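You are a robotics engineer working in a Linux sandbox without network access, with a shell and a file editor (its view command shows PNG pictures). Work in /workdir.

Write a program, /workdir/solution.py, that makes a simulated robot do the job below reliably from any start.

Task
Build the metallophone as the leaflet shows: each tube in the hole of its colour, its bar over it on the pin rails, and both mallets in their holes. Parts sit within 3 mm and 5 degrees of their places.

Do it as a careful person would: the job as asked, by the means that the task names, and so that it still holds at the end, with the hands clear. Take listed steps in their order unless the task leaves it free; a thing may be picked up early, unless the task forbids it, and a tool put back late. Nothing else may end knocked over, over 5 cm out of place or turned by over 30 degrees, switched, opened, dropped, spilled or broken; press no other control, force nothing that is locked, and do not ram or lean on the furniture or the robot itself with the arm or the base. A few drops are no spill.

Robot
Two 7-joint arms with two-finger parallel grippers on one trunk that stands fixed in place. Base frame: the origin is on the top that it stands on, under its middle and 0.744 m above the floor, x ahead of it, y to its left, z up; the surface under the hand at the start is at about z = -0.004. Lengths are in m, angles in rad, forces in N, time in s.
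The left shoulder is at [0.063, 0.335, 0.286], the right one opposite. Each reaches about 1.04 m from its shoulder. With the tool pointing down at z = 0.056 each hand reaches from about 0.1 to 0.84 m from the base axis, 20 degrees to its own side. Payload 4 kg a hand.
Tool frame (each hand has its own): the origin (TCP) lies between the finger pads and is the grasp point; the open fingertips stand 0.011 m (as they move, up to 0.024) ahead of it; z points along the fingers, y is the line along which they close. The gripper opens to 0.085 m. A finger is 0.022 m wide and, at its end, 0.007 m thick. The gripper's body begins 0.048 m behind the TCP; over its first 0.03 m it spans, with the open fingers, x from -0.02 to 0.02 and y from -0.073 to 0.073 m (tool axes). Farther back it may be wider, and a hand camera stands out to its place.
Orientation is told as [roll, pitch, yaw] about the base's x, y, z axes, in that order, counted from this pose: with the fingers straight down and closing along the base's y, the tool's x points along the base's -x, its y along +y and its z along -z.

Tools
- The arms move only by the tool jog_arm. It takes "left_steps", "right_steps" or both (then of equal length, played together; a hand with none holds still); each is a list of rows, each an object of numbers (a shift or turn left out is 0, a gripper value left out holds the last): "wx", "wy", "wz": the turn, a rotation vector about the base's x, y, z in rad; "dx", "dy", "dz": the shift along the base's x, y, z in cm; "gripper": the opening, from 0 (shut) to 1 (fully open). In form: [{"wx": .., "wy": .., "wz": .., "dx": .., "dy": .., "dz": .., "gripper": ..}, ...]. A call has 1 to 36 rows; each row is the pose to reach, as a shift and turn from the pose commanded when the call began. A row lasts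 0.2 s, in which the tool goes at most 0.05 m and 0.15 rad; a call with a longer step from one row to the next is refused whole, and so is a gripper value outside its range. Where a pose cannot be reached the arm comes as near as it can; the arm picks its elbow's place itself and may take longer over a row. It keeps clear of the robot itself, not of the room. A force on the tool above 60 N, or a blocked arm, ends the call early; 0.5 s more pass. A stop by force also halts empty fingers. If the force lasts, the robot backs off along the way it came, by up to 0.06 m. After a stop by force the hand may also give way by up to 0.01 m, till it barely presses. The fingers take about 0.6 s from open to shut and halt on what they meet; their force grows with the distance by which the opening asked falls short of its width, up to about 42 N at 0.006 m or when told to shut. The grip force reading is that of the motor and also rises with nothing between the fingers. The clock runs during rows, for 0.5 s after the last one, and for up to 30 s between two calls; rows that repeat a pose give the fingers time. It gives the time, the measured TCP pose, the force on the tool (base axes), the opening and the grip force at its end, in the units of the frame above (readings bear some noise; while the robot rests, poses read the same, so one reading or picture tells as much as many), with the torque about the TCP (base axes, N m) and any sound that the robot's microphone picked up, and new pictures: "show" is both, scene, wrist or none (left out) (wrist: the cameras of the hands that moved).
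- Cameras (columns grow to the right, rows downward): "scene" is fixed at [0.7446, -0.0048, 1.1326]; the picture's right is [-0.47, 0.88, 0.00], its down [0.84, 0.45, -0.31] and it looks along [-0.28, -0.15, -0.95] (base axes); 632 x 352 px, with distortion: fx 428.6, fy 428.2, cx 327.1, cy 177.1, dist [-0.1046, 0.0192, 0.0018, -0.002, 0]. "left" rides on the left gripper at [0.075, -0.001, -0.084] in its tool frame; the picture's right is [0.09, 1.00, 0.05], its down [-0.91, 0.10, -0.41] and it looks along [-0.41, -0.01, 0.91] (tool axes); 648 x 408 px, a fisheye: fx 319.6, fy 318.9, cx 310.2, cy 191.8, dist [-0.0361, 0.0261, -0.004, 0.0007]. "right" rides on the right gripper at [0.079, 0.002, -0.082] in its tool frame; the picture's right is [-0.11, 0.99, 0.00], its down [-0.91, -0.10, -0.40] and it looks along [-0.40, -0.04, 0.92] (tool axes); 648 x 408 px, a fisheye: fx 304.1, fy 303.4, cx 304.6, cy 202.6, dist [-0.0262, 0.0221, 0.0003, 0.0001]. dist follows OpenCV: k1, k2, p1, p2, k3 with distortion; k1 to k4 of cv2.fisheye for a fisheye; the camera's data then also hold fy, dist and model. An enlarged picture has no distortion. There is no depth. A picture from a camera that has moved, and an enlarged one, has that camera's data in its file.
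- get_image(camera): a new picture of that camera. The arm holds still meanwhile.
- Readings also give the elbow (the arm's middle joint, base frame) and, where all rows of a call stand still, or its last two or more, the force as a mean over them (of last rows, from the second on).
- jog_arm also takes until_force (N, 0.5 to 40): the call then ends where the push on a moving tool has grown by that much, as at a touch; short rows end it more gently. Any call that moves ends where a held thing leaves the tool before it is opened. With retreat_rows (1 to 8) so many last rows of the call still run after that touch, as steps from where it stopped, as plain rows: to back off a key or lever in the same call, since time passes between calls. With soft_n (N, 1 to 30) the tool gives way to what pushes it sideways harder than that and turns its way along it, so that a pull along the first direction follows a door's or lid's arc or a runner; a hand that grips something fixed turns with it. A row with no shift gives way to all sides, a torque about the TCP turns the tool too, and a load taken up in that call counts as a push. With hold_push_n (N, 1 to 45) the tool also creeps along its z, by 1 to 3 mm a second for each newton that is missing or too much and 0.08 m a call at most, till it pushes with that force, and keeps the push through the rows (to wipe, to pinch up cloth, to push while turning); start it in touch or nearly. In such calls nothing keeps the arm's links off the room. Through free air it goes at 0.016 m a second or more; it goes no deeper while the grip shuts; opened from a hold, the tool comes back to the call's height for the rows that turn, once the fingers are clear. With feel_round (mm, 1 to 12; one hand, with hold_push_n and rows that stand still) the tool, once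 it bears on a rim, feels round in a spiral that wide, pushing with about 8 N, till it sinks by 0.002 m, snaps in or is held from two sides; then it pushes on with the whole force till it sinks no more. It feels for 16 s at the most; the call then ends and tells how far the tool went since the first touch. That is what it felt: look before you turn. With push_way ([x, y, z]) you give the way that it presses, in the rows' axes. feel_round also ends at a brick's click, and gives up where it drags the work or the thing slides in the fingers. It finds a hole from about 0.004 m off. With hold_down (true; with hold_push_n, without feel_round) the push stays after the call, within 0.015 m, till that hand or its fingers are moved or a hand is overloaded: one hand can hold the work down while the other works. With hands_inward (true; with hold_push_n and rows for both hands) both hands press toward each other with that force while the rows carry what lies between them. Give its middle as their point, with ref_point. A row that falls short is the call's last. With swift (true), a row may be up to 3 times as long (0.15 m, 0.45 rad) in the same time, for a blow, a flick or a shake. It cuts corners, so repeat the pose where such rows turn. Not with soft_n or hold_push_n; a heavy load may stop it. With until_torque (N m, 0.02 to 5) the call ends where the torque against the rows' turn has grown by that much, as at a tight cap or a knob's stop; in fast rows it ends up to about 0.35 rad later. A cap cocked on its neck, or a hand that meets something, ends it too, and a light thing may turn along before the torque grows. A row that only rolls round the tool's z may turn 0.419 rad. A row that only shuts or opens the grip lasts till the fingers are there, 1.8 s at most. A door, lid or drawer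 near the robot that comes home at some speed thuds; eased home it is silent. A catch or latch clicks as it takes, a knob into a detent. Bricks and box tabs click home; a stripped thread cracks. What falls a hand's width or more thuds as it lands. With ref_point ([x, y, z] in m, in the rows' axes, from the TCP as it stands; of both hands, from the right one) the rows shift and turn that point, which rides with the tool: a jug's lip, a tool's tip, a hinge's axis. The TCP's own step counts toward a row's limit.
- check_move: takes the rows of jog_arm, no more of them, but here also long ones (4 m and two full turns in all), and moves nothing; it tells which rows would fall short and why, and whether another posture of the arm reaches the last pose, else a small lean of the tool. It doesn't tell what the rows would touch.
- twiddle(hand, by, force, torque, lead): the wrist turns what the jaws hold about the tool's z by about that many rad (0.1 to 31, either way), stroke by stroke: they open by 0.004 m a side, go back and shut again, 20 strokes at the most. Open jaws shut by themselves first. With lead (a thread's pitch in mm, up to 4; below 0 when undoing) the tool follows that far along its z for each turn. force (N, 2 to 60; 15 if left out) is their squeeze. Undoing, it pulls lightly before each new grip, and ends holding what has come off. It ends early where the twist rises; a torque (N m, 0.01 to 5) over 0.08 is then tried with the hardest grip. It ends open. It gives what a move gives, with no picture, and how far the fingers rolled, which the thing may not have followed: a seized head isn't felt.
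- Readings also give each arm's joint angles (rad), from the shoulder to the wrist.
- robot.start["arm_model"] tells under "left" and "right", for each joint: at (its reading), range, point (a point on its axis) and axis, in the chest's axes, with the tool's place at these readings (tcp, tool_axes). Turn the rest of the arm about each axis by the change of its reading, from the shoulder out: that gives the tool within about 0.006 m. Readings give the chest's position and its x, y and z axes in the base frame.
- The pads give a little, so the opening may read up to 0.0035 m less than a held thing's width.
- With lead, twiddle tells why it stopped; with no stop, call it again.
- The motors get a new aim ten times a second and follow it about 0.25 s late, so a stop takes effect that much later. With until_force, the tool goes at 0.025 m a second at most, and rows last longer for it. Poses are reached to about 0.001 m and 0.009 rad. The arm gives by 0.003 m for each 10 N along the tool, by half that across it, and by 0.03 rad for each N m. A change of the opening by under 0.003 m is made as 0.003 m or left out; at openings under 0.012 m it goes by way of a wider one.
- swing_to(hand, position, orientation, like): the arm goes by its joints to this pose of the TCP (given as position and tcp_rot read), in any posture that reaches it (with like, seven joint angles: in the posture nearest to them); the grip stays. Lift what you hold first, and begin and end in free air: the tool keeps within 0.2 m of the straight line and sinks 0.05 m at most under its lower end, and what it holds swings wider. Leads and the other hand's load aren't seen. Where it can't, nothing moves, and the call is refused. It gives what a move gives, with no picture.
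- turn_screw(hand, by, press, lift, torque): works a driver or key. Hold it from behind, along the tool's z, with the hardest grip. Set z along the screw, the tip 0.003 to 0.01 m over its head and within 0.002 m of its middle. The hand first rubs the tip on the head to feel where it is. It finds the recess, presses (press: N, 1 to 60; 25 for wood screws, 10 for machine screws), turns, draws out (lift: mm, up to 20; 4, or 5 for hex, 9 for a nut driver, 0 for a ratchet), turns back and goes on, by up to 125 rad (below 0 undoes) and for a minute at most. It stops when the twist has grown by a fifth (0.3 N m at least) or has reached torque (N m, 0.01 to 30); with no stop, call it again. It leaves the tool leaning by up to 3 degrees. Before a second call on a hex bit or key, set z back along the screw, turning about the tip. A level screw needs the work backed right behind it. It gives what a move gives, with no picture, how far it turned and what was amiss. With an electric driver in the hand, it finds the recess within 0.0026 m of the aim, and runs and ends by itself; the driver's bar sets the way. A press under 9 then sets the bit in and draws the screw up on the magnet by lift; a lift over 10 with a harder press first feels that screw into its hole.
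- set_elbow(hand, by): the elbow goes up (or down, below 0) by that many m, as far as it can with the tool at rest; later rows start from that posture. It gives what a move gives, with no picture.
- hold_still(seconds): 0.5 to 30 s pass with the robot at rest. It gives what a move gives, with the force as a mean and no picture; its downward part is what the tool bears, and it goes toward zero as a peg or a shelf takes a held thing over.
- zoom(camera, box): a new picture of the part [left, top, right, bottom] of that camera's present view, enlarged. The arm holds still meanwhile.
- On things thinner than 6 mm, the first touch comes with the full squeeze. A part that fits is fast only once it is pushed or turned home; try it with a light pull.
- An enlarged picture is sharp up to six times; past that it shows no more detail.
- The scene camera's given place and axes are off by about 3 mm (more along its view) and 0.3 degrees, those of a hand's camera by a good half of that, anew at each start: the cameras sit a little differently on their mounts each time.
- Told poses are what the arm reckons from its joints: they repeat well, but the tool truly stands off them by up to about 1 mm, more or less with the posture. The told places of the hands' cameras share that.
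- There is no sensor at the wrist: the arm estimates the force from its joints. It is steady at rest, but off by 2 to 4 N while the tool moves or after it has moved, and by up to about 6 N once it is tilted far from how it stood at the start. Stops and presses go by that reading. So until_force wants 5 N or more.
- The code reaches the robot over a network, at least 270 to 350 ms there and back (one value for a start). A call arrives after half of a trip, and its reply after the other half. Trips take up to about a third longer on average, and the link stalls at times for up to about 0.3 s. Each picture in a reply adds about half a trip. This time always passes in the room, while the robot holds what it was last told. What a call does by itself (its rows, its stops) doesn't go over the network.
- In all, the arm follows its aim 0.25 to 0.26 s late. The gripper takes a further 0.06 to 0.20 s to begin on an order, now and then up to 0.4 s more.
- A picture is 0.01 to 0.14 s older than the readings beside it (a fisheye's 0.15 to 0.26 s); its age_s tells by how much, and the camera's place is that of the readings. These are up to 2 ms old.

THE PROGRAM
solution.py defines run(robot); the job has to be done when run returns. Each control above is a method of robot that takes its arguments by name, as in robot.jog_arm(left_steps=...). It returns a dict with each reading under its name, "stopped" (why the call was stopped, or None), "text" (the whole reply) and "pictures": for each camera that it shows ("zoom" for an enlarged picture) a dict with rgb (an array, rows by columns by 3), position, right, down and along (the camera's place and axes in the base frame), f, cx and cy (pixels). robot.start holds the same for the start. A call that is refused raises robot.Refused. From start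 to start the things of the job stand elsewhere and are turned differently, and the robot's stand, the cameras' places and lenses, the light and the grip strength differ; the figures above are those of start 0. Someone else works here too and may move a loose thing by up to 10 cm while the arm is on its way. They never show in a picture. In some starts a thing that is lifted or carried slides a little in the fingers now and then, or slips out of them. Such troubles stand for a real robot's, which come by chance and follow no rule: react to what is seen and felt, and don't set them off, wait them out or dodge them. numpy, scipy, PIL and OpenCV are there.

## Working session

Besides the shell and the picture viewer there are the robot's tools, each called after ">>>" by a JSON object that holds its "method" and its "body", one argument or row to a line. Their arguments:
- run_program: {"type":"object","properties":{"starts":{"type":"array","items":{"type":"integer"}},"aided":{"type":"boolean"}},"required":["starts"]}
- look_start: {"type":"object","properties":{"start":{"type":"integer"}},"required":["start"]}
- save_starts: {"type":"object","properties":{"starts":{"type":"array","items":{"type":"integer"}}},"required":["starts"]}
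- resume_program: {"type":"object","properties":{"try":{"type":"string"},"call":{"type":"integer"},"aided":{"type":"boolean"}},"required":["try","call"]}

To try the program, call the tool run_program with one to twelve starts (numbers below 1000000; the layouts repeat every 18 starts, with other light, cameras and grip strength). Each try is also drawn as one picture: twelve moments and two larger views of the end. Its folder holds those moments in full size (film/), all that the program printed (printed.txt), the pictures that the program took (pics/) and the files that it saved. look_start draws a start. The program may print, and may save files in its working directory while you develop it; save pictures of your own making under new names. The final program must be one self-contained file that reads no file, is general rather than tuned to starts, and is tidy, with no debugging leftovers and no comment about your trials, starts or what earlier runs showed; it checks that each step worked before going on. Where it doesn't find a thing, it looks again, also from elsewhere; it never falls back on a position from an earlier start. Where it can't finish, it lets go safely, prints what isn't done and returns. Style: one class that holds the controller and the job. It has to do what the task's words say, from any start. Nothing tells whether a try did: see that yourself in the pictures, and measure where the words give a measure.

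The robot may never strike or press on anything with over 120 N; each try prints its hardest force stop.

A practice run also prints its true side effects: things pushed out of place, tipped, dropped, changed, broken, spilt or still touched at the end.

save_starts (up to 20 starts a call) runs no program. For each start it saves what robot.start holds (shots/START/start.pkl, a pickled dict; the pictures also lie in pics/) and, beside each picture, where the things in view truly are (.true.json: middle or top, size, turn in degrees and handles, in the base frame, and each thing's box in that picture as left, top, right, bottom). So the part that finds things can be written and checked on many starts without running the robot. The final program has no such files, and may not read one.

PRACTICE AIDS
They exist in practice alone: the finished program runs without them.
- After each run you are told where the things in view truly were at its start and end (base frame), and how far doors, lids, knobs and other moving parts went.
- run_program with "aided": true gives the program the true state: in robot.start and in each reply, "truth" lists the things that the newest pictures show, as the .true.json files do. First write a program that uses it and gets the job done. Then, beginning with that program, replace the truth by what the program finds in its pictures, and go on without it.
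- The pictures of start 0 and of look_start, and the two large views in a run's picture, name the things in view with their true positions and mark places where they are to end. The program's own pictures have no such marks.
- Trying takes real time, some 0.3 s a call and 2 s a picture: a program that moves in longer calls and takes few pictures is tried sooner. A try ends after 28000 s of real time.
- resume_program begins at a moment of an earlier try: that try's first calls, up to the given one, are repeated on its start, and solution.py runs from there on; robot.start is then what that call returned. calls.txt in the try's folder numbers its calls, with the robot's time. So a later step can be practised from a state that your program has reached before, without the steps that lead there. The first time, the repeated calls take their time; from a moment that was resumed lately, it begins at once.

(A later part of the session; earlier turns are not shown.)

```bash
cd /workdir && cat src/a_head.py src/b_geometry.py src/c_shapes.py
```

```text
"""Build the metallophone in the leaflet's order: tubes, pin rails, bars, mallets.

Every thing is a small model of convex solids. The same models serve to find it in pictures,
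to measure it to a fraction of a millimetre, and to keep the hands clear of it.
Lengths are in metres, angles in radians, and poses are 4 x 4 matrices.
"""
from functools import lru_cache
from heapq import heappop, heappush
from itertools import groupby, product
from types import SimpleNamespace as Record

import cv2
import numpy as np
from numpy.linalg import inv, norm
from scipy.ndimage import gaussian_filter1d
from scipy.optimize import least_squares, linear_sum_assignment
from scipy.spatial import ConvexHull
from scipy.spatial.transform import Rotation

HANDS = ("left", "right")
UP = np.array([0.0, 0.0, 1.0])
FINGERS_DOWN = np.diag([-1.0, 1.0, -1.0])
FULL_OPENING = 0.085
ROW_SHIFT, ROW_TURN, ROWS_A_CALL = 0.045, 0.14, 36
STRETCH = (0.262, 0.727)        # usable distances from shoulder to wrist
BEND = 2.0                      # usable bend of the wrist
BERTH = 0.39                    # distance that a travelling tool keeps from its shoulder
OVERHEAD = 0.36                 # a tool this high clears all that stands on the table
HOVER = 0.04                    # height over its grip from which a part is measured
TOUCH = 14.0                    # newtons at which a careful move stops
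GIVE = 0.0003                   # how far the arm gives way to each newton
EDGE_CONTRAST = 14.0            # grey levels of an edge that counts half
MOUNT_ERRORS = ([[0.005], [0.005]], [[0.002], [0.003]])     # shift and turn: fixed camera, hand's camera
LEVEL = np.diag([0.003, 0.003, 0.0005, 0.001, 0.001, 0.03])     # how a thing that rests level may be off
STEADY = np.diag([0.0015, 0.0015, 0.001, 0.002, 0.002, 0.005])
ASKEW = np.diag([0.003, 0.003, 0.003, 0.03, 0.03, 0.03])
IN_HAND = np.diag([0.003, 0.0015, 0.003, 0.02, 0.04, 0.02])
LEADS = np.array([[0, 0], [0, 0], [13, 0], [-13, 0], [0, 10], [0, -10], [26, 0], [-26, 0]]) * 1e-4   # aim of each try
CELL = 0.002                    # grid on which things are searched for

# The kit at its nominal size, from the lowest note to the highest; its true size is measured.
COLOURS = {"red": (160, 62, 56), "orange": (190, 105, 58), "yellow": (192, 155, 58), "green": (82, 125, 76),
           "teal": (75, 125, 128), "blue": (68, 83, 145), "purple": (115, 80, 140), "pink": (190, 122, 143)}
LETTERS = "CDEFGABC"
FELT, RUBBER = (105, 42, 45), (62, 55, 52)
TUBE_LENGTHS = 0.082 * 2 ** (-np.array([0, 2, 4, 5, 7, 9, 11, 12]) / 12)
HOLE_PITCH = 0.037
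HOLES_X = (np.arange(8) - 3.5) * HOLE_PITCH
DOWELS = np.array([[-0.156, 0.0497], [0.156, 0.03265]])
PINS_Y = np.interp(HOLES_X, *DOWELS.T)
MALLET_HOLE = (0.1733, 0.06215)
FRAME_HEIGHT, FOOT_HEIGHT, DOWEL_HEIGHT, COLLAR_HEIGHT = 0.1004, 0.0138, 0.0139, 0.0102
RAIL_HEIGHT, FELT_HEIGHT, PIN_HEIGHT = 0.0165, 0.002, 0.0143
BAR_WIDTH, BAR_HEIGHT, RACK_HEIGHT = 0.028, 0.0061, 0.012
HEAD_RADII, SHAFT_LENGTH, SHAFT_TAPER, STAND_FLOOR = (0.0122, 0.0141), 0.19, 0.0035, 0.0057


# ---------------------------------------------------------------- poses and solids

def place(position=(0, 0, 0), turn=(0, 0, 0)):
    """A 4 x 4 pose from a position and a rotation vector."""
    pose = np.eye(4)
    pose[:3, :3] = cv2.Rodrigues(np.array(turn, float))[0]
    pose[:3, 3] = position
    return pose


def carry(pose, points):
    return points @ pose[:3, :3].T + pose[:3, 3]


def nudge(pose, shift=(0, 0, 0), turn=(0, 0, 0)):
    """The pose shifted, and turned about its own origin, in the outer axes."""
    out = place(turn=turn) @ pose
    out[:3, 3] = pose[:3, 3] + shift
    return out


def gap(start, end):
    """The shift and the turn that nudge one pose into another."""
    return end[:3, 3] - start[:3, 3], Rotation.from_matrix(end[:3, :3] @ start[:3, :3].T).as_rotvec()


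def unit(vectors):
    return vectors / (norm(vectors, axis=-1, keepdims=True) + 1e-12)


def bearing(vectors):
    return np.arctan2(vectors[..., 1], vectors[..., 0])


def side_of(hypotenuse, other_side):
    return np.sqrt(max(hypotenuse ** 2 - other_side ** 2, 0))


def lattice(*axes):
    return np.stack(np.meshgrid(*axes, indexing="ij"), -1).reshape(-1, len(axes)).astype(float)


def spread(reach, step):
    count = int(round(reach / step))
    return np.arange(-count, count + 1) * step


def circle(radius, centre=(0, 0, 0), corners=32):
    angles = np.arange(corners) * 2 * np.pi / corners
    return np.c_[np.cos(angles), np.sin(angles), 0 * angles] * radius + centre


def rectangle(half_x, half_y, centre=(0, 0, 0)):
    return np.array([[1, 1, 0], [-1, 1, 0], [-1, -1, 0], [1, -1, 0]]) * [half_x, half_y, 0] + centre


def along_loop(loop, spacing):
    """Evenly spaced points on a closed polygon, and its direction at each."""
    sides = np.roll(loop, -1, 0) - loop
    ends = np.r_[0, np.cumsum(norm(sides, axis=1))]
    count = max(int(ends[-1] / spacing), 16)
    stations = (np.arange(count) + 0.37) * ends[-1] / count
    side = np.searchsorted(ends, stations, "right") - 1
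    ways = unit(sides[side])
    return loop[side] + ways * (stations - ends[side])[:, None], ways


def solid(points):
    """The convex hull of some points."""
    planes = np.unique(ConvexHull(points).equations.round(7), axis=0)
    return Record(points=points, planes=planes, low=points.min(0), high=points.max(0))


def block(half_x, half_y, bottom, top, at=(0, 0)):
    return solid(np.vstack([rectangle(half_x, half_y, (*at, z)) for z in (bottom, top)]))


def lathe(profile, at=(0, 0), corners=32):
    """An upright convex solid of revolution, from (radius, height) pairs."""
    return solid(np.vstack([circle(radius, (*at, z), corners) for radius, z in profile]))


def clearance(centres, radii, bodies, enough=0.03):
    """How far each sphere is from the bodies, which are (solids, pose) pairs."""
    radii = np.broadcast_to(radii, centres.shape[:-1])
    room = np.full(radii.shape, enough)
    for solids, pose in bodies:
        corners = carry(pose, np.vstack([one.points for one in solids]))
        outside = np.maximum(corners.min(0) - centres, centres - corners.max(0))
        near = outside.max(-1) < radii + enough
        local = carry(inv(pose), centres[near])
        for one in solids if len(local) else ():
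            distance = (local @ one.planes[:, :3].T + one.planes[:, 3]).max(1)
            to_box = norm(local - local.clip(one.low, one.high), axis=1)
            distance = np.where(to_box > 0, np.maximum(distance, to_box), distance)
            room[near] = np.minimum(room[near], distance - radii[near])
    return room


def hidden(points, eye, bodies, skin=0.0):
    """Which points lie behind the bodies, grown by a skin, when seen from the eye."""
    behind = np.zeros(len(points), bool)
    for solids, pose in bodies:
        start = carry(inv(pose), eye)
        rays = carry(inv(pose), points) - start
        ways = unit(rays)
        for one in solids:
            middle = (one.low + one.high) / 2 - start
            bound = norm(one.high - one.low) / 2 + abs(skin)
            near = np.flatnonzero((middle @ middle - (ways @ middle) ** 2 < bound ** 2) & ~behind)
            rate = rays[near] @ one.planes[:, :3].T + 1e-12
            meet = -(one.planes[:, :3] @ start + one.planes[:, 3] - skin) / rate
            enter = np.where(rate < 0, meet, 0).max(1, initial=0)
            behind[near] = enter < np.where(rate > 0, meet, 1).min(1, initial=1)
    return behind


def silhouette(one, eye):
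    """The corners of a solid that make its outline for the eye."""
    normal = one.planes[np.argmax(one.planes @ np.r_[eye, 1]), :3]
    first = unit(np.cross(normal, np.eye(3)[np.argmin(abs(normal))]))
    rays = one.points - eye
    flat = rays @ np.c_[first, np.cross(normal, first)] / (rays @ normal)[:, None]
    flat = (flat - flat.mean(0)).astype(np.float32)
    return one.points[cv2.convexHull(flat, returnPoints=False)[:, 0]]


def thinned(path, shift, turn):
    """Drop poses from a path as far as the steps that remain stay this short."""
    kept = [path[0]]
    for pose, after in zip(path[1:], path[2:]):
        if any(norm(change) >= most for change, most in zip(gap(kept[-1], after), (shift, turn))):
            kept.append(pose)
        elif unit(pose[:3, 3] - kept[-1][:3, 3]) @ (leg := after[:3, 3] - pose[:3, 3]) < 0.9 * norm(leg) - 0.001:
            kept.append(pose)
    return kept[1:] + [path[-1]]


def in_axes(pose, changes):
    """Rows of shifts and turns, given in the axes of a pose, in the outer axes."""
    return changes @ np.kron(np.eye(2), pose[:3, :3].T)


def cheapest_first(options, surcharge):
    """Yield (cost, option) pairs by rising cost; the slow surcharge is only worked out for those in question."""
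    queue = sorted((cost, index, False) for index, (cost, _) in enumerate(options) if cost < np.inf)
    while queue:
        cost, index, complete = heappop(queue)
        if complete:
            yield cost, options[index][1]
        elif (cost := cost + surcharge(options[index][1])) < np.inf:
            heappush(queue, (cost, index, True))


def cheapest(ranked):
    return next((option for _, option in ranked), None)


def first_item(items):
    return items[0]


# ---------------------------------------------------------------- the things

def make_shape(size, drawn, marks=(), undrawn=(), paint=(), tips=(), level=0.0, width=0.0, entry=0.0):
    """A thing's model, scaled to its size.

    drawn: solids whose outline shows; marks: further visible loops; paint: points that bear its colour;
    level: height of the face that shows from above; width: what the fingers span;
    tips: points that must meet the hole or the pins; entry: how far above its seat they first do.
    """
    drawn, undrawn = ([solid(one.points * size) for one in solids] for solids in (drawn, undrawn))
    return Record(drawn=drawn, solids=drawn + undrawn, marks=[loop * size for loop in marks],
                  paint=np.reshape(paint, (-1, 3)) * size, tips=np.reshape(tips, (-1, 3)) * size,
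                  level=level * size, width=width * size, entry=entry * size, drop=min(entry * size - 0.004, 0.012))


def frame_shape(size):
    """Origin in the middle of the top face, x towards the high notes, y towards the back."""
    dowel = [(0.00383, 0), (0.00383, DOWEL_HEIGHT - 0.002), (0.0026, DOWEL_HEIGHT)]
    dowels = [lathe(dowel, (x, y * side), 16) for x, y in DOWELS for side in (1, -1)]
    rings = [circle(radius, (x, 0, 0)) for x in HOLES_X for radius in (0.0172, 0.0129)]
    holes = [circle(0.0041, (MALLET_HOLE[0], MALLET_HOLE[1] * side, 0)) for side in (1, -1)]
    legs = [block(half_x, half_y, -FRAME_HEIGHT, top, (x * side, 0)) for side in (1, -1)
            for x, half_x, half_y, top in ((0.146, 0.007, 0.072, -0.012), (0.158, 0.023, 0.083, FOOT_HEIGHT - FRAME_HEIGHT))]
    return make_shape(size, [block(0.1853, 0.0777, -0.012, 0)] + dowels, rings + holes, legs,
                      paint=[circle(0.0152, (x, 0, 0)) for x in HOLES_X])


def tube_shape(size, note):
    """Origin in the middle of the collar."""
    top = COLLAR_HEIGHT / 2
    foot = top - TUBE_LENGTHS[note]
    collar = lathe([(0.0145, top), (0.015, top - 0.0005), (0.015, -top)])
    pipe = lathe([(0.012, -top), (0.012, foot + 0.003), (0.0102, foot)])
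    paint = [circle(0.0126, (0, 0, top), 24), circle(0.0151, corners=12),
             *(circle(0.0121, (0, 0, foot * share), 12) for share in (0.35, 0.6))]
    return make_shape(size, [collar, pipe], [circle(0.01072, (0, 0, top))], paint=np.vstack(paint),
                      tips=(0, 0, foot), level=top, width=0.03, entry=-top - foot)


def rail_shape(size):
    """Origin in the middle of the wood, x along it."""
    half, top = norm(DOWELS[1] - DOWELS[0]) / 2, RAIL_HEIGHT / 2
    felt = top + FELT_HEIGHT
    pin = [(0.0023, felt), (0.0023, felt + PIN_HEIGHT - 0.002), (0.0013, felt + PIN_HEIGHT)]
    solids = [block(half + 0.0118, 0.0078, -top, top), block(half - 0.0102, 0.0059, top, felt)]
    solids += [lathe(pin, (x * half / DOWELS[1, 0], 0), 12) for x in HOLES_X]
    return make_shape(size, solids, [circle(0.00445, (x, 0, top)) for x in (-half, half)],
                      paint=lattice((HOLES_X[1:, None] - [0.014, 0.023]).ravel(), [-0.002, 0.002], [felt]),
                      tips=[(-half, 0, -top), (half, 0, -top)], level=top, width=0.0156, entry=DOWEL_HEIGHT)


def bar_shape(size, note):
    """Origin in its middle, x along it towards the top of its letter."""
    hole, top = PINS_Y[note], BAR_HEIGHT / 2
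    stations = np.outer([-1, 1], [0.014, hole / 2 + 0.004, hole - 0.008, hole + 0.01, hole * 1.6]).ravel()
    return make_shape(size, [block(hole / 0.554, BAR_WIDTH / 2, -top, top)],
                      [circle(0.0032, (x, 0, z)) for x in (-hole, hole) for z in (-top, top)],
                      paint=lattice(stations, [-0.008, 0, 0.008], [-top, top]),
                      tips=[(-hole, 0, -top), (hole, 0, -top)], level=top, width=BAR_WIDTH, entry=PIN_HEIGHT)


def mallet_shape(size):
    """Origin in the middle of the head, with the shaft hanging down. Shank and stub are its lower half and its end."""
    head = lathe([np.multiply(HEAD_RADII, (np.sin(a), np.cos(a))) for a in np.linspace(0.15, 3, 12)], corners=20)
    shaft, *ends = (lathe([(0.0035, top), (0.0035, SHAFT_TAPER - SHAFT_LENGTH), (0.002, -SHAFT_LENGTH)], corners=16)
                    for top in (-HEAD_RADII[1], -SHAFT_LENGTH / 2, 0.015 - SHAFT_LENGTH))
    shape = make_shape(size, [head, shaft], paint=head.points[::5], tips=(0, 0, -SHAFT_LENGTH),
                       width=2 * HEAD_RADII[0], entry=FRAME_HEIGHT - FOOT_HEIGHT)
    shape.shank, shape.stub = (make_shape(size, [end], undrawn=[head, shaft]) for end in ends)
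    shape.end, shape.radius = UP * (SHAFT_TAPER - SHAFT_LENGTH) * size, 0.0035 * size
    return shape


def leaflet_shape(size):
    """Origin on the table, under the middle of its lower edge; it leans back towards y."""
    slope = place((0, 0, 0.002), (np.pi / 3, 0, 0))
    board = solid(carry(slope, block(0.21, 0.1485, -0.003, 0, (0, 0.1485)).points))
    return make_shape(size, [board], undrawn=[solid(np.vstack([board.points, board.points * [1, 1, 0]]) * [0.8, 1, 1])])


def make_parts(size):
    """The loose parts in the leaflet's order.

    seats: where on the frame it may go; laid_out and rests: its pose over the table at first and after a fall;
    bite: how far past its origin the fingertips go; skin: points that span it.
    """
    def part(name, shape, colour, seats, height, rests, bite, letter=""):
        kind, corners = name.split()[-1], np.vstack([one.points for one in shape.solids])
        spans = zip(corners.min(0), corners.max(0))
        return Record(name=name, kind=kind, round=kind in ("tube", "mallet"), shape=shape, colour=colour, bite=bite,
                      skin=lattice(*(np.linspace(low, high, int((high - low) / 0.015) + 2) for low, high in spans)),
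                      seats=[place(np.multiply(at, size), UP * yaw) for *at, yaw in seats],
                      laid_out=place(UP * height * size), rests=[place(UP * z * size, (roll, 0, 0)) for z, roll in rests],
                      letter=letter, pose=None, score=0.0, seated=False, searches=0)

    slant = bearing(DOWELS[1] - DOWELS[0])
    on_dowels = [(0, DOWELS[:, 1].mean() * side, RAIL_HEIGHT / 2, slant * side) for side in (1, -1)]
    in_holes = [(MALLET_HOLE[0], MALLET_HOLE[1] * side, SHAFT_LENGTH + FOOT_HEIGHT - FRAME_HEIGHT, 0) for side in (1, -1)]
    on_felt = RAIL_HEIGHT + FELT_HEIGHT + BAR_HEIGHT / 2
    tubes, bars, rails, mallets = [], [], [], []
    for note, (name, colour) in enumerate(COLOURS.items()):
        height, slope = TUBE_LENGTHS[note] - COLLAR_HEIGHT / 2, 0.003 / (TUBE_LENGTHS[note] - 0.0135)
        tubes.append(part(f"{name} tube", tube_shape(size, note), colour, [(HOLES_X[note], 0, COLLAR_HEIGHT / 2, 0)],
                          height, [(height, 0), (0.015, np.pi / 2 - slope)], 0.007))
        bars.append(part(f"{name} bar", bar_shape(size, note), colour, [(HOLES_X[note], 0, on_felt, np.pi / 2)],
                         RACK_HEIGHT + BAR_HEIGHT / 2, [(BAR_HEIGHT / 2, 0)], 0.004, LETTERS[note]))
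    for name in ("first", "second"):
        rails.append(part(f"{name} rail", rail_shape(size), FELT, on_dowels,
                          RAIL_HEIGHT / 2, [(RAIL_HEIGHT / 2, 0), (0.0078, np.pi / 2)], 0.004))
        mallets.append(part(f"{name} mallet", mallet_shape(size), RUBBER, in_holes,
                            SHAFT_LENGTH + STAND_FLOOR, [(HEAD_RADII[0], np.pi / 2 - 0.045)], 0.009))
    return tubes + rails + bars + mallets


def finger_length(opening):
    """How far the fingertips stand ahead of the tool's origin; they swing on an arc."""
    return 0.0572 * np.sqrt(1 - (opening / 0.1144 - 0.092) ** 2) - 0.0324


@lru_cache
def gripper_spheres(opening):
    """Gripper, camera and wrist as rows of x, y, z and radius in the tool's frame."""
    half, tip = opening / 2, finger_length(opening)
    rows = [(x, half + 0.0036, tip - back, 0.0036)
            for x in np.linspace(-0.0074, 0.0074, 4) for back in np.arange(0.0036, 0.036, 0.005)]
    rows += [(0, half + 0.008, tip - back, 0.0065) for back in np.arange(0.012, 0.042, 0.007)]
    links = [(0.011, (half + 0.011, tip - 0.044), (0.013, -0.075)), (0.006, (0.062, tip - 0.096), (0.04, -0.085)),
             (0.006, (half + 0.028, tip - 0.05), (0.062, tip - 0.096))]
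    rows += [(x * side, *at, 0.008) for x, *ends in links for side in (1, -1) for at in np.linspace(*ends, 5)]
    rows += [(0, half + 0.018, tip - 0.047, 0.009), (0, 0.012, -0.062, 0.015), (0, 0.026, -0.082, 0.016),
             (-0.042, 0.004, -0.096, 0.016), (0.066, 0.011, -0.155, 0.016), (0.066, 0.032, -0.155, 0.016)]
    rows += [(x, -y, z, radius) for x, y, z, radius in rows]
    rows += [(*at, 0.012) for at in circle(0.027, (0, 0, -0.113), 10)]
    rows += [(0, 0, -back, 0.04) for back in np.arange(0.135, 0.3, 0.03)]
    return np.array(rows + [(0.082, 0, -0.1, 0.021), (0.055, 0, -0.118, 0.01)])


def hand_room(tools, opening, bodies, load=()):
    """The free room round the hand, and round some points that ride with it, at each pose."""
    tools = np.array(tools)
    spheres = np.vstack([gripper_spheres(opening), np.pad(np.reshape(load, (-1, 3)), ((0, 0), (0, 1)))])
    centres = spheres[:, :3] @ tools[:, :3, :3].transpose(0, 2, 1) + tools[:, None, :3, 3]
    return clearance(centres, spheres[:, 3], bodies).min(1)


def tool_pose(position, angles):
    """The tool's pose from a position and roll, pitch and yaw as the robot tells them."""
    pose = place(position)
    pose[:3, :3] = Rotation.from_euler("xyz", angles).as_matrix() @ FINGERS_DOWN
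    return pose


def tool_angles(pose):
    return Rotation.from_matrix(pose[:3, :3] @ FINGERS_DOWN).as_euler("xyz")
```

```bash
cd /workdir && cat src/d_vision.py src/e_search.py
```

```text
# ---------------------------------------------------------------- pictures

def make_view(picture, camera):
    """A picture with its lens and its pose; mask is false where it shows nothing of the room."""
    pose = place(picture["position"])
    axes = np.c_[picture["right"], picture["down"], picture["along"]]
    pose[:3, :3] = Rotation.from_matrix(axes).as_matrix()
    rgb = np.asarray(picture["rgb"], np.float32)
    void = cv2.morphologyEx((rgb.max(2) < 1).astype(np.uint8), cv2.MORPH_OPEN, np.ones((5, 5)))
    labels = cv2.connectedComponents(np.pad(void, 1, constant_values=1))[1]
    mask = cv2.erode((labels != labels[0, 0]).astype(np.uint8), np.ones((11, 11)))[1:-1, 1:-1].copy()
    gain = 110 / max(float(np.percentile(rgb.mean(2), 75)), 25)
    return Record(camera=camera, rgb=rgb * gain, gain=gain, mask=mask,
                  told=pose, pose=pose, fisheye=picture.get("model") == "fisheye",
                  focal=np.array([picture["f"], picture.get("fy", picture["f"])]),
                  middle=np.array([picture["cx"], picture["cy"]]) - 0.5,
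                  dist=np.r_[picture.get("dist", []), np.zeros(5)], fields={})


def project(view, points):
    """Pixel places of points; those far outside the lens's field get a place off the picture."""
    x, y, z = np.moveaxis((points - view.pose[:3, 3]) @ view.pose[:3, :3], -1, 0)
    k, off_axis = view.dist, np.hypot(x, y) + 1e-9
    if view.fisheye:
        angle = np.arctan2(off_axis, z)
        square, valid = angle * angle, angle < 1.25
        gain = angle * (1 + square * (k[0] + square * (k[1] + square * (k[2] + square * k[3])))) / off_axis
        u, v = x * gain, y * gain
    else:
        valid = z > 0.7 * off_axis
        x, y = x / np.where(valid, z, 1), y / np.where(valid, z, 1)
        square = x * x + y * y
        gain = 1 + square * (k[0] + square * (k[1] + square * k[4]))
        u = x * gain + 2 * k[2] * x * y + k[3] * (square + 2 * x * x)
        v = y * gain + 2 * k[3] * x * y + k[2] * (square + 2 * y * y)
    return np.where(valid[..., None], np.stack([u, v], -1) * view.focal + view.middle, -999.0)


def sample(image, pixels, how=cv2.INTER_LINEAR):
    """The image at the given places; zero outside of it."""
    flat = pixels.reshape(-1, 2).astype(np.float32)
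    rows = np.pad(flat, ((0, 1024 - len(flat) % 1024), (0, 0))).reshape(-1, 1024, 2)
    values = cv2.remap(image, rows, None, how).reshape(-1, *image.shape[2:])
    return values[:len(flat)].reshape(pixels.shape[:-1] + image.shape[2:])


def in_sight(view, points):
    return sample(view.mask, project(view, points), cv2.INTER_NEAREST) > 0


def edge_field(rgb, blur):
    """Edge directions as vectors of the doubled angle; their length nears 1 at a clear edge."""
    smooth = cv2.GaussianBlur(rgb, (0, 0), blur) * (2.5 * np.hypot(blur, 0.8))
    across, down = (cv2.Scharr(smooth, -1, *order, scale=1 / 32) for order in ((1, 0), (0, 1)))
    xx, yy, xy = (np.einsum("ijk,ijk->ij", a, b) for a, b in ((across, across), (down, down), (across, down)))
    return np.dstack([xx - yy, 2 * xy]) / (xx + yy + EDGE_CONTRAST ** 2)[..., None]


def field_of(view, blur):
    blur = 2 ** (round(2 * np.log2(max(blur, 0.7))) / 2)
    if blur not in view.fields:
        view.fields[blur] = edge_field(view.rgb, blur).astype(np.float32)
    return view.fields[blur]


def doubled(ways):
    """What edge_field holds on edges that run along these unit vectors."""
    return np.stack([ways[..., 1] ** 2 - ways[..., 0] ** 2, -2 * ways[..., 0] * ways[..., 1]], -1)


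def outline(view, shape, pose, others, spacing):
    """Points of a shape's edges that the view should show, and their directions, in its own frame."""
    eye = view.pose[:3, 3]
    loops = [silhouette(one, carry(inv(pose), eye)) for one in shape.drawn] + shape.marks
    points, ways = map(np.vstack, zip(*(along_loop(loop, spacing) for loop in loops)))
    keep = np.flatnonzero(in_sight(view, carry(pose, points)))
    keep = keep[~hidden(carry(pose, points[keep]), eye, [(shape.solids, pose)], -0.00005)]
    keep = keep[~hidden(carry(pose, points[keep]), eye, others, 0.0007)]
    return points[keep], ways[keep]


def agreement(views, shape, poses, others=(), slack=0.0, spacing=0.002):
    """For each of some like poses, how well the shape's edges show (0 to 1), give or take the slack."""
    poses = np.array(poses)
    middle = poses[len(poses) // 2]
    total, count = np.zeros(len(poses)), 0
    for view in views:
        points, ways = outline(view, shape, middle, others, spacing)
        if len(points) < 8:
            continue
        field = field_of(view, slack * view.focal[0] / norm(middle[:3, 3] - view.pose[:3, 3]))
        for first in range(0, len(poses), 500):
            some = poses[first:first + 500]
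            here, ahead = (project(view, at @ some[:, :3, :3].transpose(0, 2, 1) + some[:, None, :3, 3])
                           for at in (points, points + 1e-4 * ways))
            total[first:first + 500] += (sample(field, here) * doubled(unit(ahead - here))).sum((1, 2))
        count += len(points)
    return total / max(count, 16)


def nearest_edges(view, points, ways, reach):
    """Search across each expected edge. Gives the pixel found, the normal, metres a pixel and a weight."""
    pixels = project(view, points)
    runs = unit(project(view, points + 1e-4 * ways) - pixels)
    normals = runs[:, ::-1] * [1, -1]
    size = norm(points - view.pose[:3, 3], axis=1) / view.focal[0]
    span = np.maximum(reach / size, 1.5)
    steps = spread(span.max() + 3, 0.5)
    lines = pixels[:, None] + steps[:, None] * normals[:, None]
    profile = sum(sample(view.rgb, lines + side * runs[:, None]) for side in (-1.2, 0, 1.2)) / 3
    slope = 7 * norm(gaussian_filter1d(profile, 1.8, axis=1, order=1, mode="nearest"), axis=2)
    slope *= sample(view.mask, lines, cv2.INTER_NEAREST)
    before, here, after = slope[:, :-2], slope[:, 1:-1], slope[:, 2:]
    offset = abs(steps[1:-1]) / span[:, None]
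    merit = here / np.hypot(here, 4 * EDGE_CONTRAST) * (1 - 0.5 * offset ** 2)
    merit *= (here >= before) & (here > after) & (before * after > 0) & (offset <= 1)
    best = np.arange(len(points)), merit.argmax(1)
    fine = 0.25 * (after - before)[best] / ((2 * here - before - after)[best] + 1e-6)
    found = pixels + (steps[1:-1][best[1]] + fine.clip(-0.5, 0.5))[:, None] * normals
    weight = here[best] ** 2 / (here[best] ** 2 + EDGE_CONTRAST ** 2) * (merit[best] > 0)
    return found, normals, size, weight


def fit(views, shape, pose, freedom, others=(), reach=0.002, spacing=0.001):
    """Pull a shape onto the edges in the pictures.

    Each row of freedom is a shift and a turn by which the pose may well be wrong.
    """
    def posed(amounts):
        change = amounts @ freedom
        return nudge(pose, change[:3], change[3:])

    def misses(amounts):
        trial = posed(amounts)
        return np.concatenate([((project(view, carry(trial, points)) - found) * normals).sum(1)
                               for view, points, found, normals, _, _ in matches])

    amounts = np.zeros(len(freedom))
    for share in (1, 0.7, 0.45, 0.3, 0.2):
        matches, now = [], posed(amounts)
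        for view in views:
            points, ways = outline(view, shape, now, others, spacing)
            if len(points) >= 8:
                edges = nearest_edges(view, carry(now, points), ways @ now[:3, :3].T, reach * share)
                matches.append((view, points, *edges))
        if not matches:
            break
        sizes, weights = (np.concatenate([match[at] for match in matches]) for at in (4, 5))
        usual = np.maximum(0.35 * reach * share / sizes, 0.5)
        for _ in range(4):
            miss = misses(amounts)
            slopes = np.stack([misses(amounts + 0.01 * step) - miss for step in np.eye(len(amounts))], 1) / 0.01
            pull = slopes.T * weights / (usual ** 2 + miss ** 2) * min(1, 25 / len(miss))
            amounts -= np.linalg.solve(pull @ slopes + np.eye(len(amounts)), pull @ miss + amounts)
    return posed(amounts)


def mask_out(view, spheres):
    rays = unit(spheres[:, :3] - view.pose[:3, 3])
    first = unit(np.cross(rays, view.pose[:3, 0]))
    discs = circle(1, corners=12)[:, :2] @ np.stack([first, np.cross(rays, first)], 1)
    for rim in project(view, spheres[:, None, :3] + discs * spheres[:, None, 3:]):
        if rim.min() > -999:
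            cv2.fillConvexPoly(view.mask, rim.round().astype(np.int32), 0)


def plan_view(view, cells, others):
    """The picture laid onto a level grid of points, and how much it can be trusted at each."""
    eye, pixels = view.pose[:3, 3], project(view, cells)
    drop = eye[2] - cells[0, 0, 2]
    coarseness = ((cells - eye) ** 2).sum(-1) / (view.focal[0] * drop)
    seen = sample(view.mask, pixels, cv2.INTER_NEAREST)
    steps = np.array([cells[0, 1] - cells[0, 0], cells[1, 0] - cells[0, 0]])
    for solids, pose in others:
        for one in solids:
            rays = carry(pose, one.points) - eye
            if rays[:, 2].min() > -drop:
                shadow = (eye - rays * drop / rays[:, 2:].clip(None, -0.02) - cells[0, 0]) @ steps.T / CELL ** 2
                cv2.fillConvexPoly(seen, cv2.convexHull(shadow.astype(np.int32)), 0)
    smooth = cv2.GaussianBlur(view.rgb, (0, 0), max(0.4 * CELL * view.focal[0] / drop, 0.3))
    trust = cv2.erode(seen, np.ones((3, 3))) / (1 + (coarseness / 0.0025) ** 4)
    return sample(smooth, pixels), trust.astype(np.float32)


def footprint(shape, rest):
    """Edge points, their directions and painted points of a resting shape, seen from above."""
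    eye = carry(inv(rest), 10 * UP)
    loops = [silhouette(one, eye) for one in shape.drawn] + shape.marks
    points, ways = map(np.vstack, zip(*(along_loop(loop, CELL) for loop in loops)))
    shown, painted = (~hidden(at, eye, [(shape.solids, np.eye(4))], -0.00005) for at in (points, shape.paint))
    return carry(rest, points[shown]), ways[shown] @ rest[:3, :3].T, carry(rest, shape.paint[painted])


def search(views, shape, area, heights, colour=None, rest=np.eye(4), yaws=(0,), others=(), edges=1.0, count=3):
    """Slide a resting shape over an area, which is a pose and two half lengths.

    Gives the best (score, pose) pairs; the shape's origin lies at one of the heights.
    """
    ground, half_x, half_y = area
    xs, ys = spread(half_x, CELL), spread(half_y, CELL)
    cells = carry(ground, lattice(xs, ys, [0])).reshape(len(xs), len(ys), 3).transpose(1, 0, 2).copy()
    points, ways, paint = footprint(shape, rest)
    radius = int(norm(points[:, :2], axis=1).max() / CELL) + 2
    found = []
    for height in heights:
        cells[..., 2] = height + shape.level * abs(rest[2, 2])
        evidence, weight = np.zeros(cells.shape, np.float32), 0.15
        for view in views:
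            rgb, trust = plan_view(view, cells, others)
            evidence[..., :2] += edge_field(rgb, 0.7) * trust[..., None]
            if colour is not None:
                evidence[..., 2] += likeness(rgb * view.balance, colour) * trust
            weight += trust
        evidence = np.pad(evidence / weight[..., None], ((radius, radius), (radius, radius), (0, 0)))
        best, best_yaw = np.full(cells.shape[:2], -9, np.float32), np.zeros(cells.shape[:2])
        for yaw in yaws:
            turn = place(turn=(0, 0, yaw))[:2, :3].T
            stamp = np.zeros((2 * radius + 1, 2 * radius + 1, 3), np.float32)
            column, row = (points @ turn / CELL + radius).round().astype(int).T
            np.add.at(stamp[..., :2], (row, column), edges * doubled(unit(ways @ turn)) / len(points))
            column, row = (paint @ turn / CELL + radius).round().astype(int).T
            np.add.at(stamp[..., 2], (row, column), 1 / max(len(paint), 1))
            score = cv2.matchTemplate(evidence, stamp, cv2.TM_CCORR)
            best_yaw[score > best] = yaw
            best = np.maximum(best, score)
        for _ in range(count):
            _, score, _, (column, row) = cv2.minMaxLoc(best)
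            pose = ground @ place(turn=(0, 0, best_yaw[row, column])) @ rest
            pose[:3, 3] = (*cells[row, column, :2], height)
            found.append((score, pose))
            body = points @ place(turn=(0, 0, best_yaw[row, column]))[:2, :3].T / CELL + (column, row)
            body = (body[:, None] + lattice([-2, 3], [-2, 3])).reshape(-1, 2)
            cv2.fillConvexPoly(best, cv2.convexHull(body.astype(np.int32)), -9)
    return sorted(found, key=lambda pair: -pair[0])[:count]


def tint(rgb):
    """Hue and saturation as a complex number."""
    red, green, blue = np.moveaxis(np.asarray(rgb, np.float32), -1, 0)
    return (red - (green + blue) / 2 + 0.866j * (green - blue)) / ((red + green + blue) / 3 + 15)


def likeness(rgb, colour):
    """How much like a colour these are, from 0 to 1. Shade and glare count far less than hue."""
    wanted = tint(colour)
    off = (tint(rgb) - wanted) * np.exp(-1j * np.angle(wanted))
    shade = np.log((np.mean(rgb, -1) + 15) / (np.mean(colour) + 15))
    return 1 / (1 + (off.real / (0.12 + 0.3 * abs(wanted))) ** 2 + (off.imag / 0.17) ** 2 + (shade / 0.8) ** 2)


def colours_at(view, shape, pose, others=()):
    """The colours at a shape's painted points; not a number where they are hidden."""
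    points, eye = carry(pose, shape.paint), view.pose[:3, 3]
    unseen = hidden(points, eye, [(shape.solids, pose)], -0.0002) | hidden(points, eye, others)
    colours = sample(view.rgb, project(view, points)) * view.balance
    return np.where((in_sight(view, points) & ~unseen)[:, None], colours, np.nan)


def letter_match(view, part, pose):
    """How well a bar's middle looks like its letter, standing upright (-1 to 1)."""
    canvas = cv2.putText(np.zeros((120, 120), np.uint8), part.letter, (20, 100), cv2.FONT_HERSHEY_SIMPLEX, 3, 255, 13)
    left, top, width, height = cv2.boundingRect(canvas)
    letter = cv2.resize(canvas[top:top + height, left:left + width], (25, 29), interpolation=cv2.INTER_AREA)
    grid = lattice(-spread(0.25, 0.018), -spread(0.216, 0.018), [0]) * part.shape.width + UP * part.shape.level
    points = carry(pose, grid)
    if not in_sight(view, points).all():
        return 0.0
    whiteness = sample(view.rgb, project(view, points)).min(1)
    return unit(whiteness - whiteness.mean()) @ unit(letter.ravel() - letter.mean())


def shaft_end_scores(view, shape, poses, axis):
    """For poses of a held mallet, 0.001 rad apart about an axis, how well the hand's picture shows its end.

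    There an edge runs across the shaft, whose sides show before that place but not beyond.
    """
    pose, span = poses[len(poses) // 2], 35
    rim = np.array([np.cross(pose[:3, 2], axis), axis]) @ pose[:3, :3]
    arc = np.linspace(-np.pi / 2, np.pi / 2, 13)
    points, ways = (np.c_[np.cos(at), np.sin(at)] @ rim for at in (arc, arc + np.pi / 2))
    here, ahead = (project(view, np.array([carry(one, shape.end + at) for one in poses]))
                   for at in (points * shape.radius, points * shape.radius + 1e-4 * ways))
    edges = (sample(field_of(view, view.focal[0] / 700), here) * doubled(unit(ahead - here))).sum(-1)
    across, sides = edges[:, 3:-3].mean(1), np.convolve(edges[:, [0, -1]].mean(1), np.ones(span) / span)
    return across + (sides - 0.7 * np.roll(sides, -span - 15).clip(0))[:len(poses)]


def heightened(view):
    """The view with its contrast raised, so that faint edges count in full."""
    return Record(**{**vars(view), "rgb": view.rgb * 3, "fields": {}})


def best_of(views, shape, pose, changes, others=(), slack=0.0, spacing=0.004):
    """The score and pose of that change (a shift and a turn) which suits the pictures best."""
    poses = [nudge(pose, change[:3], change[3:]) for change in changes]
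    scores = agreement(views, shape, poses, others, slack, spacing)
    return scores.max(), poses[scores.argmax()]


def slides(reach, step, yaw=0.0, yaw_step=1.0, rise=0.0):
    """Changes of a thing that stays level."""
    return lattice(spread(reach, step), spread(reach, step), spread(rise, 2 * step), [0], [0], spread(yaw, yaw_step))
```

```bash
cd /workdir && cat src/f_arms.py
```

```text
# ---------------------------------------------------------------- the controller and the job

class Mishap(Exception):
    """A step did not go as it should."""


def require(condition, trouble):
    if not condition:
        raise Mishap(trouble)


class MetallophoneBuilder:
    def __init__(self, robot):
        self.robot = robot
        self.readings = dict(robot.start)
        self.aim = {hand: self.tool(hand) for hand in HANDS}
        self.arms = {hand: self.measure_arm(hand) for hand in HANDS}
        lenses = [make_view(picture, name) for name, picture in robot.start["pictures"].items()]
        self.cameras = {lens.camera: Record(lens=lens, error=np.eye(4), balance=np.full(3, lens.gain, np.float32))
                        for lens in lenses}
        for hand in HANDS:
            self.cameras[hand].mount = inv(self.tool(hand)) @ self.cameras[hand].lens.told
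        self.pole = [lathe([(0.03, 0.1), (0.03, 1.0)], (-0.004, 0))], np.eye(4)
        trunk = [lathe([(0.054, -0.01), (0.054, 0.05)]), block(0.085, 0.029, 0.05, 0.125, (-0.035, 0))]
        trunk += [lathe([(0.055, -0.01), (0.055, 0.33)], arm.shoulder[:2]) for arm in self.arms.values()]
        self.size, self.table = 1.0, 0.0
        self.frame = self.leaflet = self.work_area = None
        self.parts, self.ground, self.furniture = [], [], [(trunk, np.eye(4)), self.pole]
        self.held, self.unreached = None, []

    # ------------------------------------------------------------ the arms

    def ask(self, control, **arguments):
        """Use one of the robot's controls and keep its readings. Gives the reply, or None if it was refused."""
        try:
            reply = getattr(self.robot, control)(**arguments)
        except self.robot.Refused:
            return None
        self.readings.update(reply)
        return reply

    def measure_arm(self, hand):
        model = self.robot.start["arm_model"][hand]
        joints = np.array(model["point"]) + self.readings["chest position"]
        return Record(shoulder=np.r_[joints[0, :2], joints[1, 2]], upper=norm(joints[3] - joints[1]),
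                      fore=norm(joints[5] - joints[3]), wrist=norm(np.subtract(model["tcp"], model["point"][5])),
                      first_sense=np.sign(model["axis"][0][2]),
                      last_sense=-np.sign(np.dot(model["axis"][6], model["tool_axes"][2])))

    def tool(self, hand):
        return tool_pose(self.readings[hand + "_position"], self.readings[hand + "_tcp_rot"])

    def opening(self, hand):
        return self.readings[hand + "_gripper_width"]

    def posture(self, hand, tool):
        """The arm with its elbow up: how far it stretches, how its wrist bends, and its last joint's twist."""
        arm = self.arms[hand]
        wrist = tool[:3, 3] - arm.wrist * tool[:3, 2]
        stretch, out = norm(wrist - arm.shoulder), unit(wrist - arm.shoulder)
        ahead = min((stretch ** 2 + arm.upper ** 2 - arm.fore ** 2) / (2 * stretch), arm.upper)
        elbow = arm.shoulder + ahead * out + np.sqrt(arm.upper ** 2 - ahead ** 2) * unit(UP - out[2] * out)
        x, y, z = unit(wrist - elbow) @ tool[:3, :3]
        return Record(stretch=stretch, elbow=elbow, wrist=wrist, bend=np.arccos(z), twist=np.arctan2(y, x))

    def arm_spheres(self, hand, elbow, wrist):
        centres = np.vstack([np.linspace(self.arms[hand].shoulder, elbow, 10), np.linspace(elbow, wrist, 8)])
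        return np.c_[centres, np.full(len(centres), 0.048)]

    def twist(self, hand):
        return self.arms[hand].last_sense * self.readings[hand + "_joint angles"][6]

    def within_reach(self, hand, tool, spare=0.0):
        """The pose, shifted on the level as far as the arm's length and its wrist's bend need."""
        arm = self.arms[hand]
        out = tool[:3, 3] - arm.wrist * tool[:3, 2] - arm.shoulder
        level, height = out * [1, 1, 0], out[2]
        least, most = (side_of(bound, height) for bound in np.add(STRETCH, [spare, -spare]))
        slope = np.sin(BEND - np.arccos(tool[:3, 2] @ unit(level)) - 0.05)
        climb = arm.fore * min(slope, height / (arm.upper + arm.fore))
        most = min(most, side_of(arm.fore, climb) + side_of(arm.upper, height - climb))
        return nudge(tool, unit(level) * np.clip(norm(level), max(least, 0.17), most) - level)

    def rows(self, hand, poses):
        """The poses as rows for the arm; their turns run on smoothly past half a turn."""
        rows, last = [], np.zeros(3)
        for pose in poses:
            shift, turn = gap(self.aim[hand], pose)
            last = min((turn, turn - 2 * np.pi * unit(turn)), key=lambda same: norm(same - last))
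            rows.append(dict(zip(("dx", "dy", "dz", "wx", "wy", "wz"), np.r_[100 * shift, last].tolist())))
        return rows

    def move(self, hand, poses, opening=None, step=ROW_SHIFT, rest=0, **stops):
        """Go through the poses in straight lines and then stand for some rows. False if it was stopped."""
        path, last = [], self.aim[hand]
        for pose in poses:
            shift, turn = gap(last, pose)
            count = int(max(norm(shift) / step, norm(turn) / ROW_TURN)) + 1
            path += [nudge(last, shift * share, turn * share) for share in np.arange(1, count + 1) / count]
            last = pose
        path += [last] * rest
        for first in range(0, len(path), ROWS_A_CALL):
            some = path[first:first + ROWS_A_CALL]
            rows = self.rows(hand, some)
            if opening is not None:
                rows[0]["gripper"] = min(opening / FULL_OPENING, 1.0)
            reply = self.ask("jog_arm", **{hand + "_steps": rows}, **stops)
            shift, turn = gap(some[-1], self.tool(hand))
            if not reply or reply["stopped"] or norm(shift) > (0.007 if stops else 0.004) or norm(turn) > 0.03:
                self.aim[hand] = self.tool(hand)
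                return False
            self.aim[hand] = some[-1] if stops else nudge(some[-1], shift / 4, turn / 4)
        return True

    def set_fingers(self, hand, opening):
        return self.move(hand, [], opening, rest=1)

    def raise_elbow(self, hand):
        """Keep the arm's links high above the things on the table."""
        wanted = self.posture(hand, self.tool(hand)).elbow - self.readings[hand + "_elbow"]
        if norm(wanted) > 0.07 and wanted[2] > 0.012:
            self.ask("set_elbow", hand=hand, by=float(wanted[2]))

    def swing(self, hand, goal):
        """Go to a pose by the joints, into the posture in which all links lie in one upright plane."""
        arm, posture = self.arms[hand], self.posture(hand, goal)
        out = unit((posture.wrist - arm.shoulder) * [1, 1, 0])
        upper, fore = unit(posture.elbow - arm.shoulder), unit(posture.wrist - posture.elbow)
        joints = np.array([arm.first_sense * bearing(out), np.arcsin(upper @ out), 0, np.arccos(upper @ fore), 0,
                           posture.bend, arm.last_sense * posture.twist])
        if abs(joints - self.readings[hand + "_joint angles"]).max() > 0.4:
            self.ask("swing_to", hand=hand, position=goal[:3, 3].tolist(), orientation=tool_angles(goal).tolist(),
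                     like=joints.tolist())
            self.aim[hand] = self.tool(hand)

    def bodies(self, without=None, built=(True, False)):
        """The known things; built picks the frame with what sits on it, the others, or both."""
        things = [(self.frame, True), (self.leaflet, False), *((part, part.seated) for part in self.parts)]
        return [(thing.shape.solids, thing.pose) for thing, on_frame in things
                if thing is not None and thing is not without and thing.pose is not None and on_frame in built]

    def arm_room(self, hand, tools, without=None):
        """The free room round the arm's links at each pose of the tool."""
        postures = [self.posture(hand, tool) for tool in tools]
        links = np.array([self.arm_spheres(hand, posture.elbow, posture.wrist) for posture in postures])
        return clearance(links[..., :3], links[..., 3], self.bodies(without) + [self.pole]).min(1)

    def room(self, hand, tools, opening, part=None, grip=None):
        """The free room round the arm, the hand and the part in its grip, at each pose."""
        load = carry(inv(grip), part.skin) if part else ()
        return np.minimum(hand_room(tools, opening, self.bodies(part) + self.furniture + self.ground, load),
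                          self.arm_room(hand, tools, part))

    def sweep(self, hand, start, twist, goal):
        """Places on the level, and angles, that lead the tool round its shoulder. The wrist turns the free way.

        Close to the shoulder the tool mainly goes in or out, for a turn there would wind up the arm.
        """
        first, last = tool_angles(start), tool_angles(goal)
        outs = np.array([start, goal])[:, :2, 3] - self.arms[hand].shoulder[:2]
        radii, (begin, end) = norm(outs, axis=1), bearing(outs)
        spin = self.posture(hand, goal).twist - twist + end - begin
        last[2] += 2 * np.pi * round((first[2] + spin - last[2]) / (2 * np.pi))
        count = int(max((np.ptp(radii) + abs(end - begin) * 0.7) / 0.02, norm(last - first) / 0.065)) + 2
        angles = np.linspace(begin, end, count)
        berth = np.minimum(radii[0] + 0.5 * abs(angles - begin), radii[1] + 0.5 * abs(angles - end))
        radii = np.maximum(np.linspace(*radii, count), np.minimum(berth, BERTH))
        places = self.arms[hand].shoulder[:2] + np.c_[np.cos(angles), np.sin(angles)] * radii[:, None]
        return list(zip(places, np.linspace(first, last, count)))

    def route(self, hand, start, twist, goal, opening, part=None, grip=None):
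        """Poses that lead up, across and down to the goal, as low as is safe; None if there is no such way."""
        across, best = self.sweep(hand, start, twist, goal), None
        lowest = max(start[2, 3], goal[2, 3], 0 if self.ground else OVERHEAD)
        ends = self.room(hand, [start, goal], opening, part, grip)
        for height in np.arange(lowest, max(lowest, OVERHEAD) + 0.13, 0.03):
            climbs = [[nudge(end, UP * rise) for rise in np.arange(0, height - end[2, 3], 0.02)] for end in (start, goal)]
            path = climbs[0] + [tool_pose((*at, height), angles) for at, angles in across] + climbs[1][::-1]
            path = [start, *(self.within_reach(hand, pose) for pose in path[1:-1]), goal]
            places = np.array(path)[:, :3, 3]
            wanted = np.min([np.full(len(path), 0.015), *(free - 0.002 + 0.05 * norm(places - at, axis=1)
                                                          for free, at in zip(ends, places[[0, -1]]))], 0)
            spare = (self.room(hand, path, opening, part, grip) - wanted).min()
            if best is None or spare > best[0] + 0.001 or spare >= 0:
                best = spare, path
            if spare >= 0:
                break
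        return best[1] if best[0] > -0.008 else None

    def reaches(self, hand, path):
        """Whether the robot, by its own word, can follow these poses."""
        some = path[::-(len(path) // ROWS_A_CALL + 1)][::-1]
        reply = self.ask("check_move", **{hand + "_steps": self.rows(hand, some)})
        if reply and "every row is in reach" not in reply["text"]: print('   !! check', reply["text"][:400])#DEV
        return not reply or "every row is in reach" in reply["text"]

    def travel(self, hand, goal, opening=None, onward=()):
        """Take the hand, with what it holds, to a pose in free air from which it can reach some onward poses."""
        load = (self.held.part, self.held.grip) if self.held and self.held.hand == hand else ()
        path = self.route(hand, self.aim[hand], self.twist(hand), goal, opening or self.opening(hand), *load)
        if not path: print('   !! no route')#DEV
        path = path and thinned(path, ROW_SHIFT, ROW_TURN)
        if not (path and self.reaches(hand, [*path, *onward]) and self.move(hand, path, opening, rest=2)):
            return False
        self.raise_elbow(hand)
        return True

    def park(self, hand):
        """Wait high up at the arm's own side, out of the other arm's way. Gives whether the hand got there."""
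        shoulder = self.arms[hand].shoulder
        aside = 0.55 * np.sign(shoulder[1])
        spot = shoulder * [1, 1, 0] + [BERTH * np.cos(aside), BERTH * np.sin(aside), OVERHEAD + 0.04]
        goal = tool_pose(spot, (0, 0, aside + np.pi + np.clip(self.twist(hand), -2.4, 2.4)))
        if norm(self.tool(hand)[:3, 3] - spot) > 0.03:
            if not self.travel(hand, goal):
                self.move(hand, [self.within_reach(hand, nudge(self.aim[hand], UP * rise))
                                 for rise in np.linspace(0, spot[2] - self.aim[hand][2, 3], 10)])
            if self.tool(hand)[2, 3] > OVERHEAD:
                self.swing(hand, goal)
        return norm(self.tool(hand)[:3, 3] - spot) < 0.03

    # ------------------------------------------------------------ the cameras

    def camera_now(self, name):
        camera = self.cameras[name]
        told = self.tool(name) @ camera.mount if name in HANDS else camera.lens.told
        return Record(**{**vars(camera.lens), "pose": told @ camera.error})

    def look(self, name, points=None):
        """A new picture, enlarged on some points if any are given, with the robot masked out."""
        if points is None:
            picture = self.robot.get_image(camera=name)["pictures"][name]
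        else:
            lens = self.camera_now(name)
            limit = np.array(lens.mask.shape[::-1])
            pixels = project(lens, points)
            pixels = pixels[pixels[:, 0] > -999].clip(0, limit) if pixels.max() > -999 else limit[None] / 2
            low, high = (pixels.min(0) - 12).clip(0, limit - 40), (pixels.max(0) + 12).clip(40, limit)
            picture = self.robot.zoom(camera=name, box=[int(edge) for edge in (*low, *high)])["pictures"]["zoom"]
        view = self.corrected(make_view(picture, name))
        view.call = len(self.robot.log) - 1#DEV
        for hand in HANDS:
            tool, spheres = self.tool(hand), gripper_spheres(self.opening(hand))
            if hand == name:
                spheres = spheres[spheres[:, 2] > -0.09]
            spheres = np.c_[carry(tool, spheres[:, :3]), spheres[:, 3] * 1.25 + 0.0015]
            if hand != name:
                links = self.arm_spheres(hand, self.readings[hand + "_elbow"], self.posture(hand, tool).wrist)
                spheres = np.vstack([spheres, links]) + [0, 0, 0, 0.008]
            mask_out(view, spheres)
        return view

    def corrected(self, view):
        camera = self.cameras[view.camera]
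        view.pose, view.balance = view.told @ camera.error, camera.balance / view.gain
        return view

    def overview(self):
        for hand in HANDS:
            self.park(hand)
        return self.look("scene")

    def look_down_on(self, hand, target, twist, height=OVERHEAD, lean=0.0):
        """Take the hand's camera to where it sees the target from above, or as near as the arm comes."""
        out = target - self.arms[hand].shoulder
        tool = tool_pose(np.r_[target[:2], height], (0, -lean, np.arctan2(out[1], out[0]) + np.pi + twist))
        camera = tool @ self.cameras[hand].mount
        ray = camera[:3, :3] @ [0, -0.15, 1]
        tool[:3, 3] += target - camera[:3, 3] - ray * (target[2] - camera[2, 3]) / ray[2]
        tool[0, 3] = max(tool[0, 3], 0.2 + 0.3 * max(tool[0, 2], 0))
        self.park(HANDS[hand == "left"])
        return self.travel(hand, self.within_reach(hand, tool, 0.025), FULL_OPENING)
```

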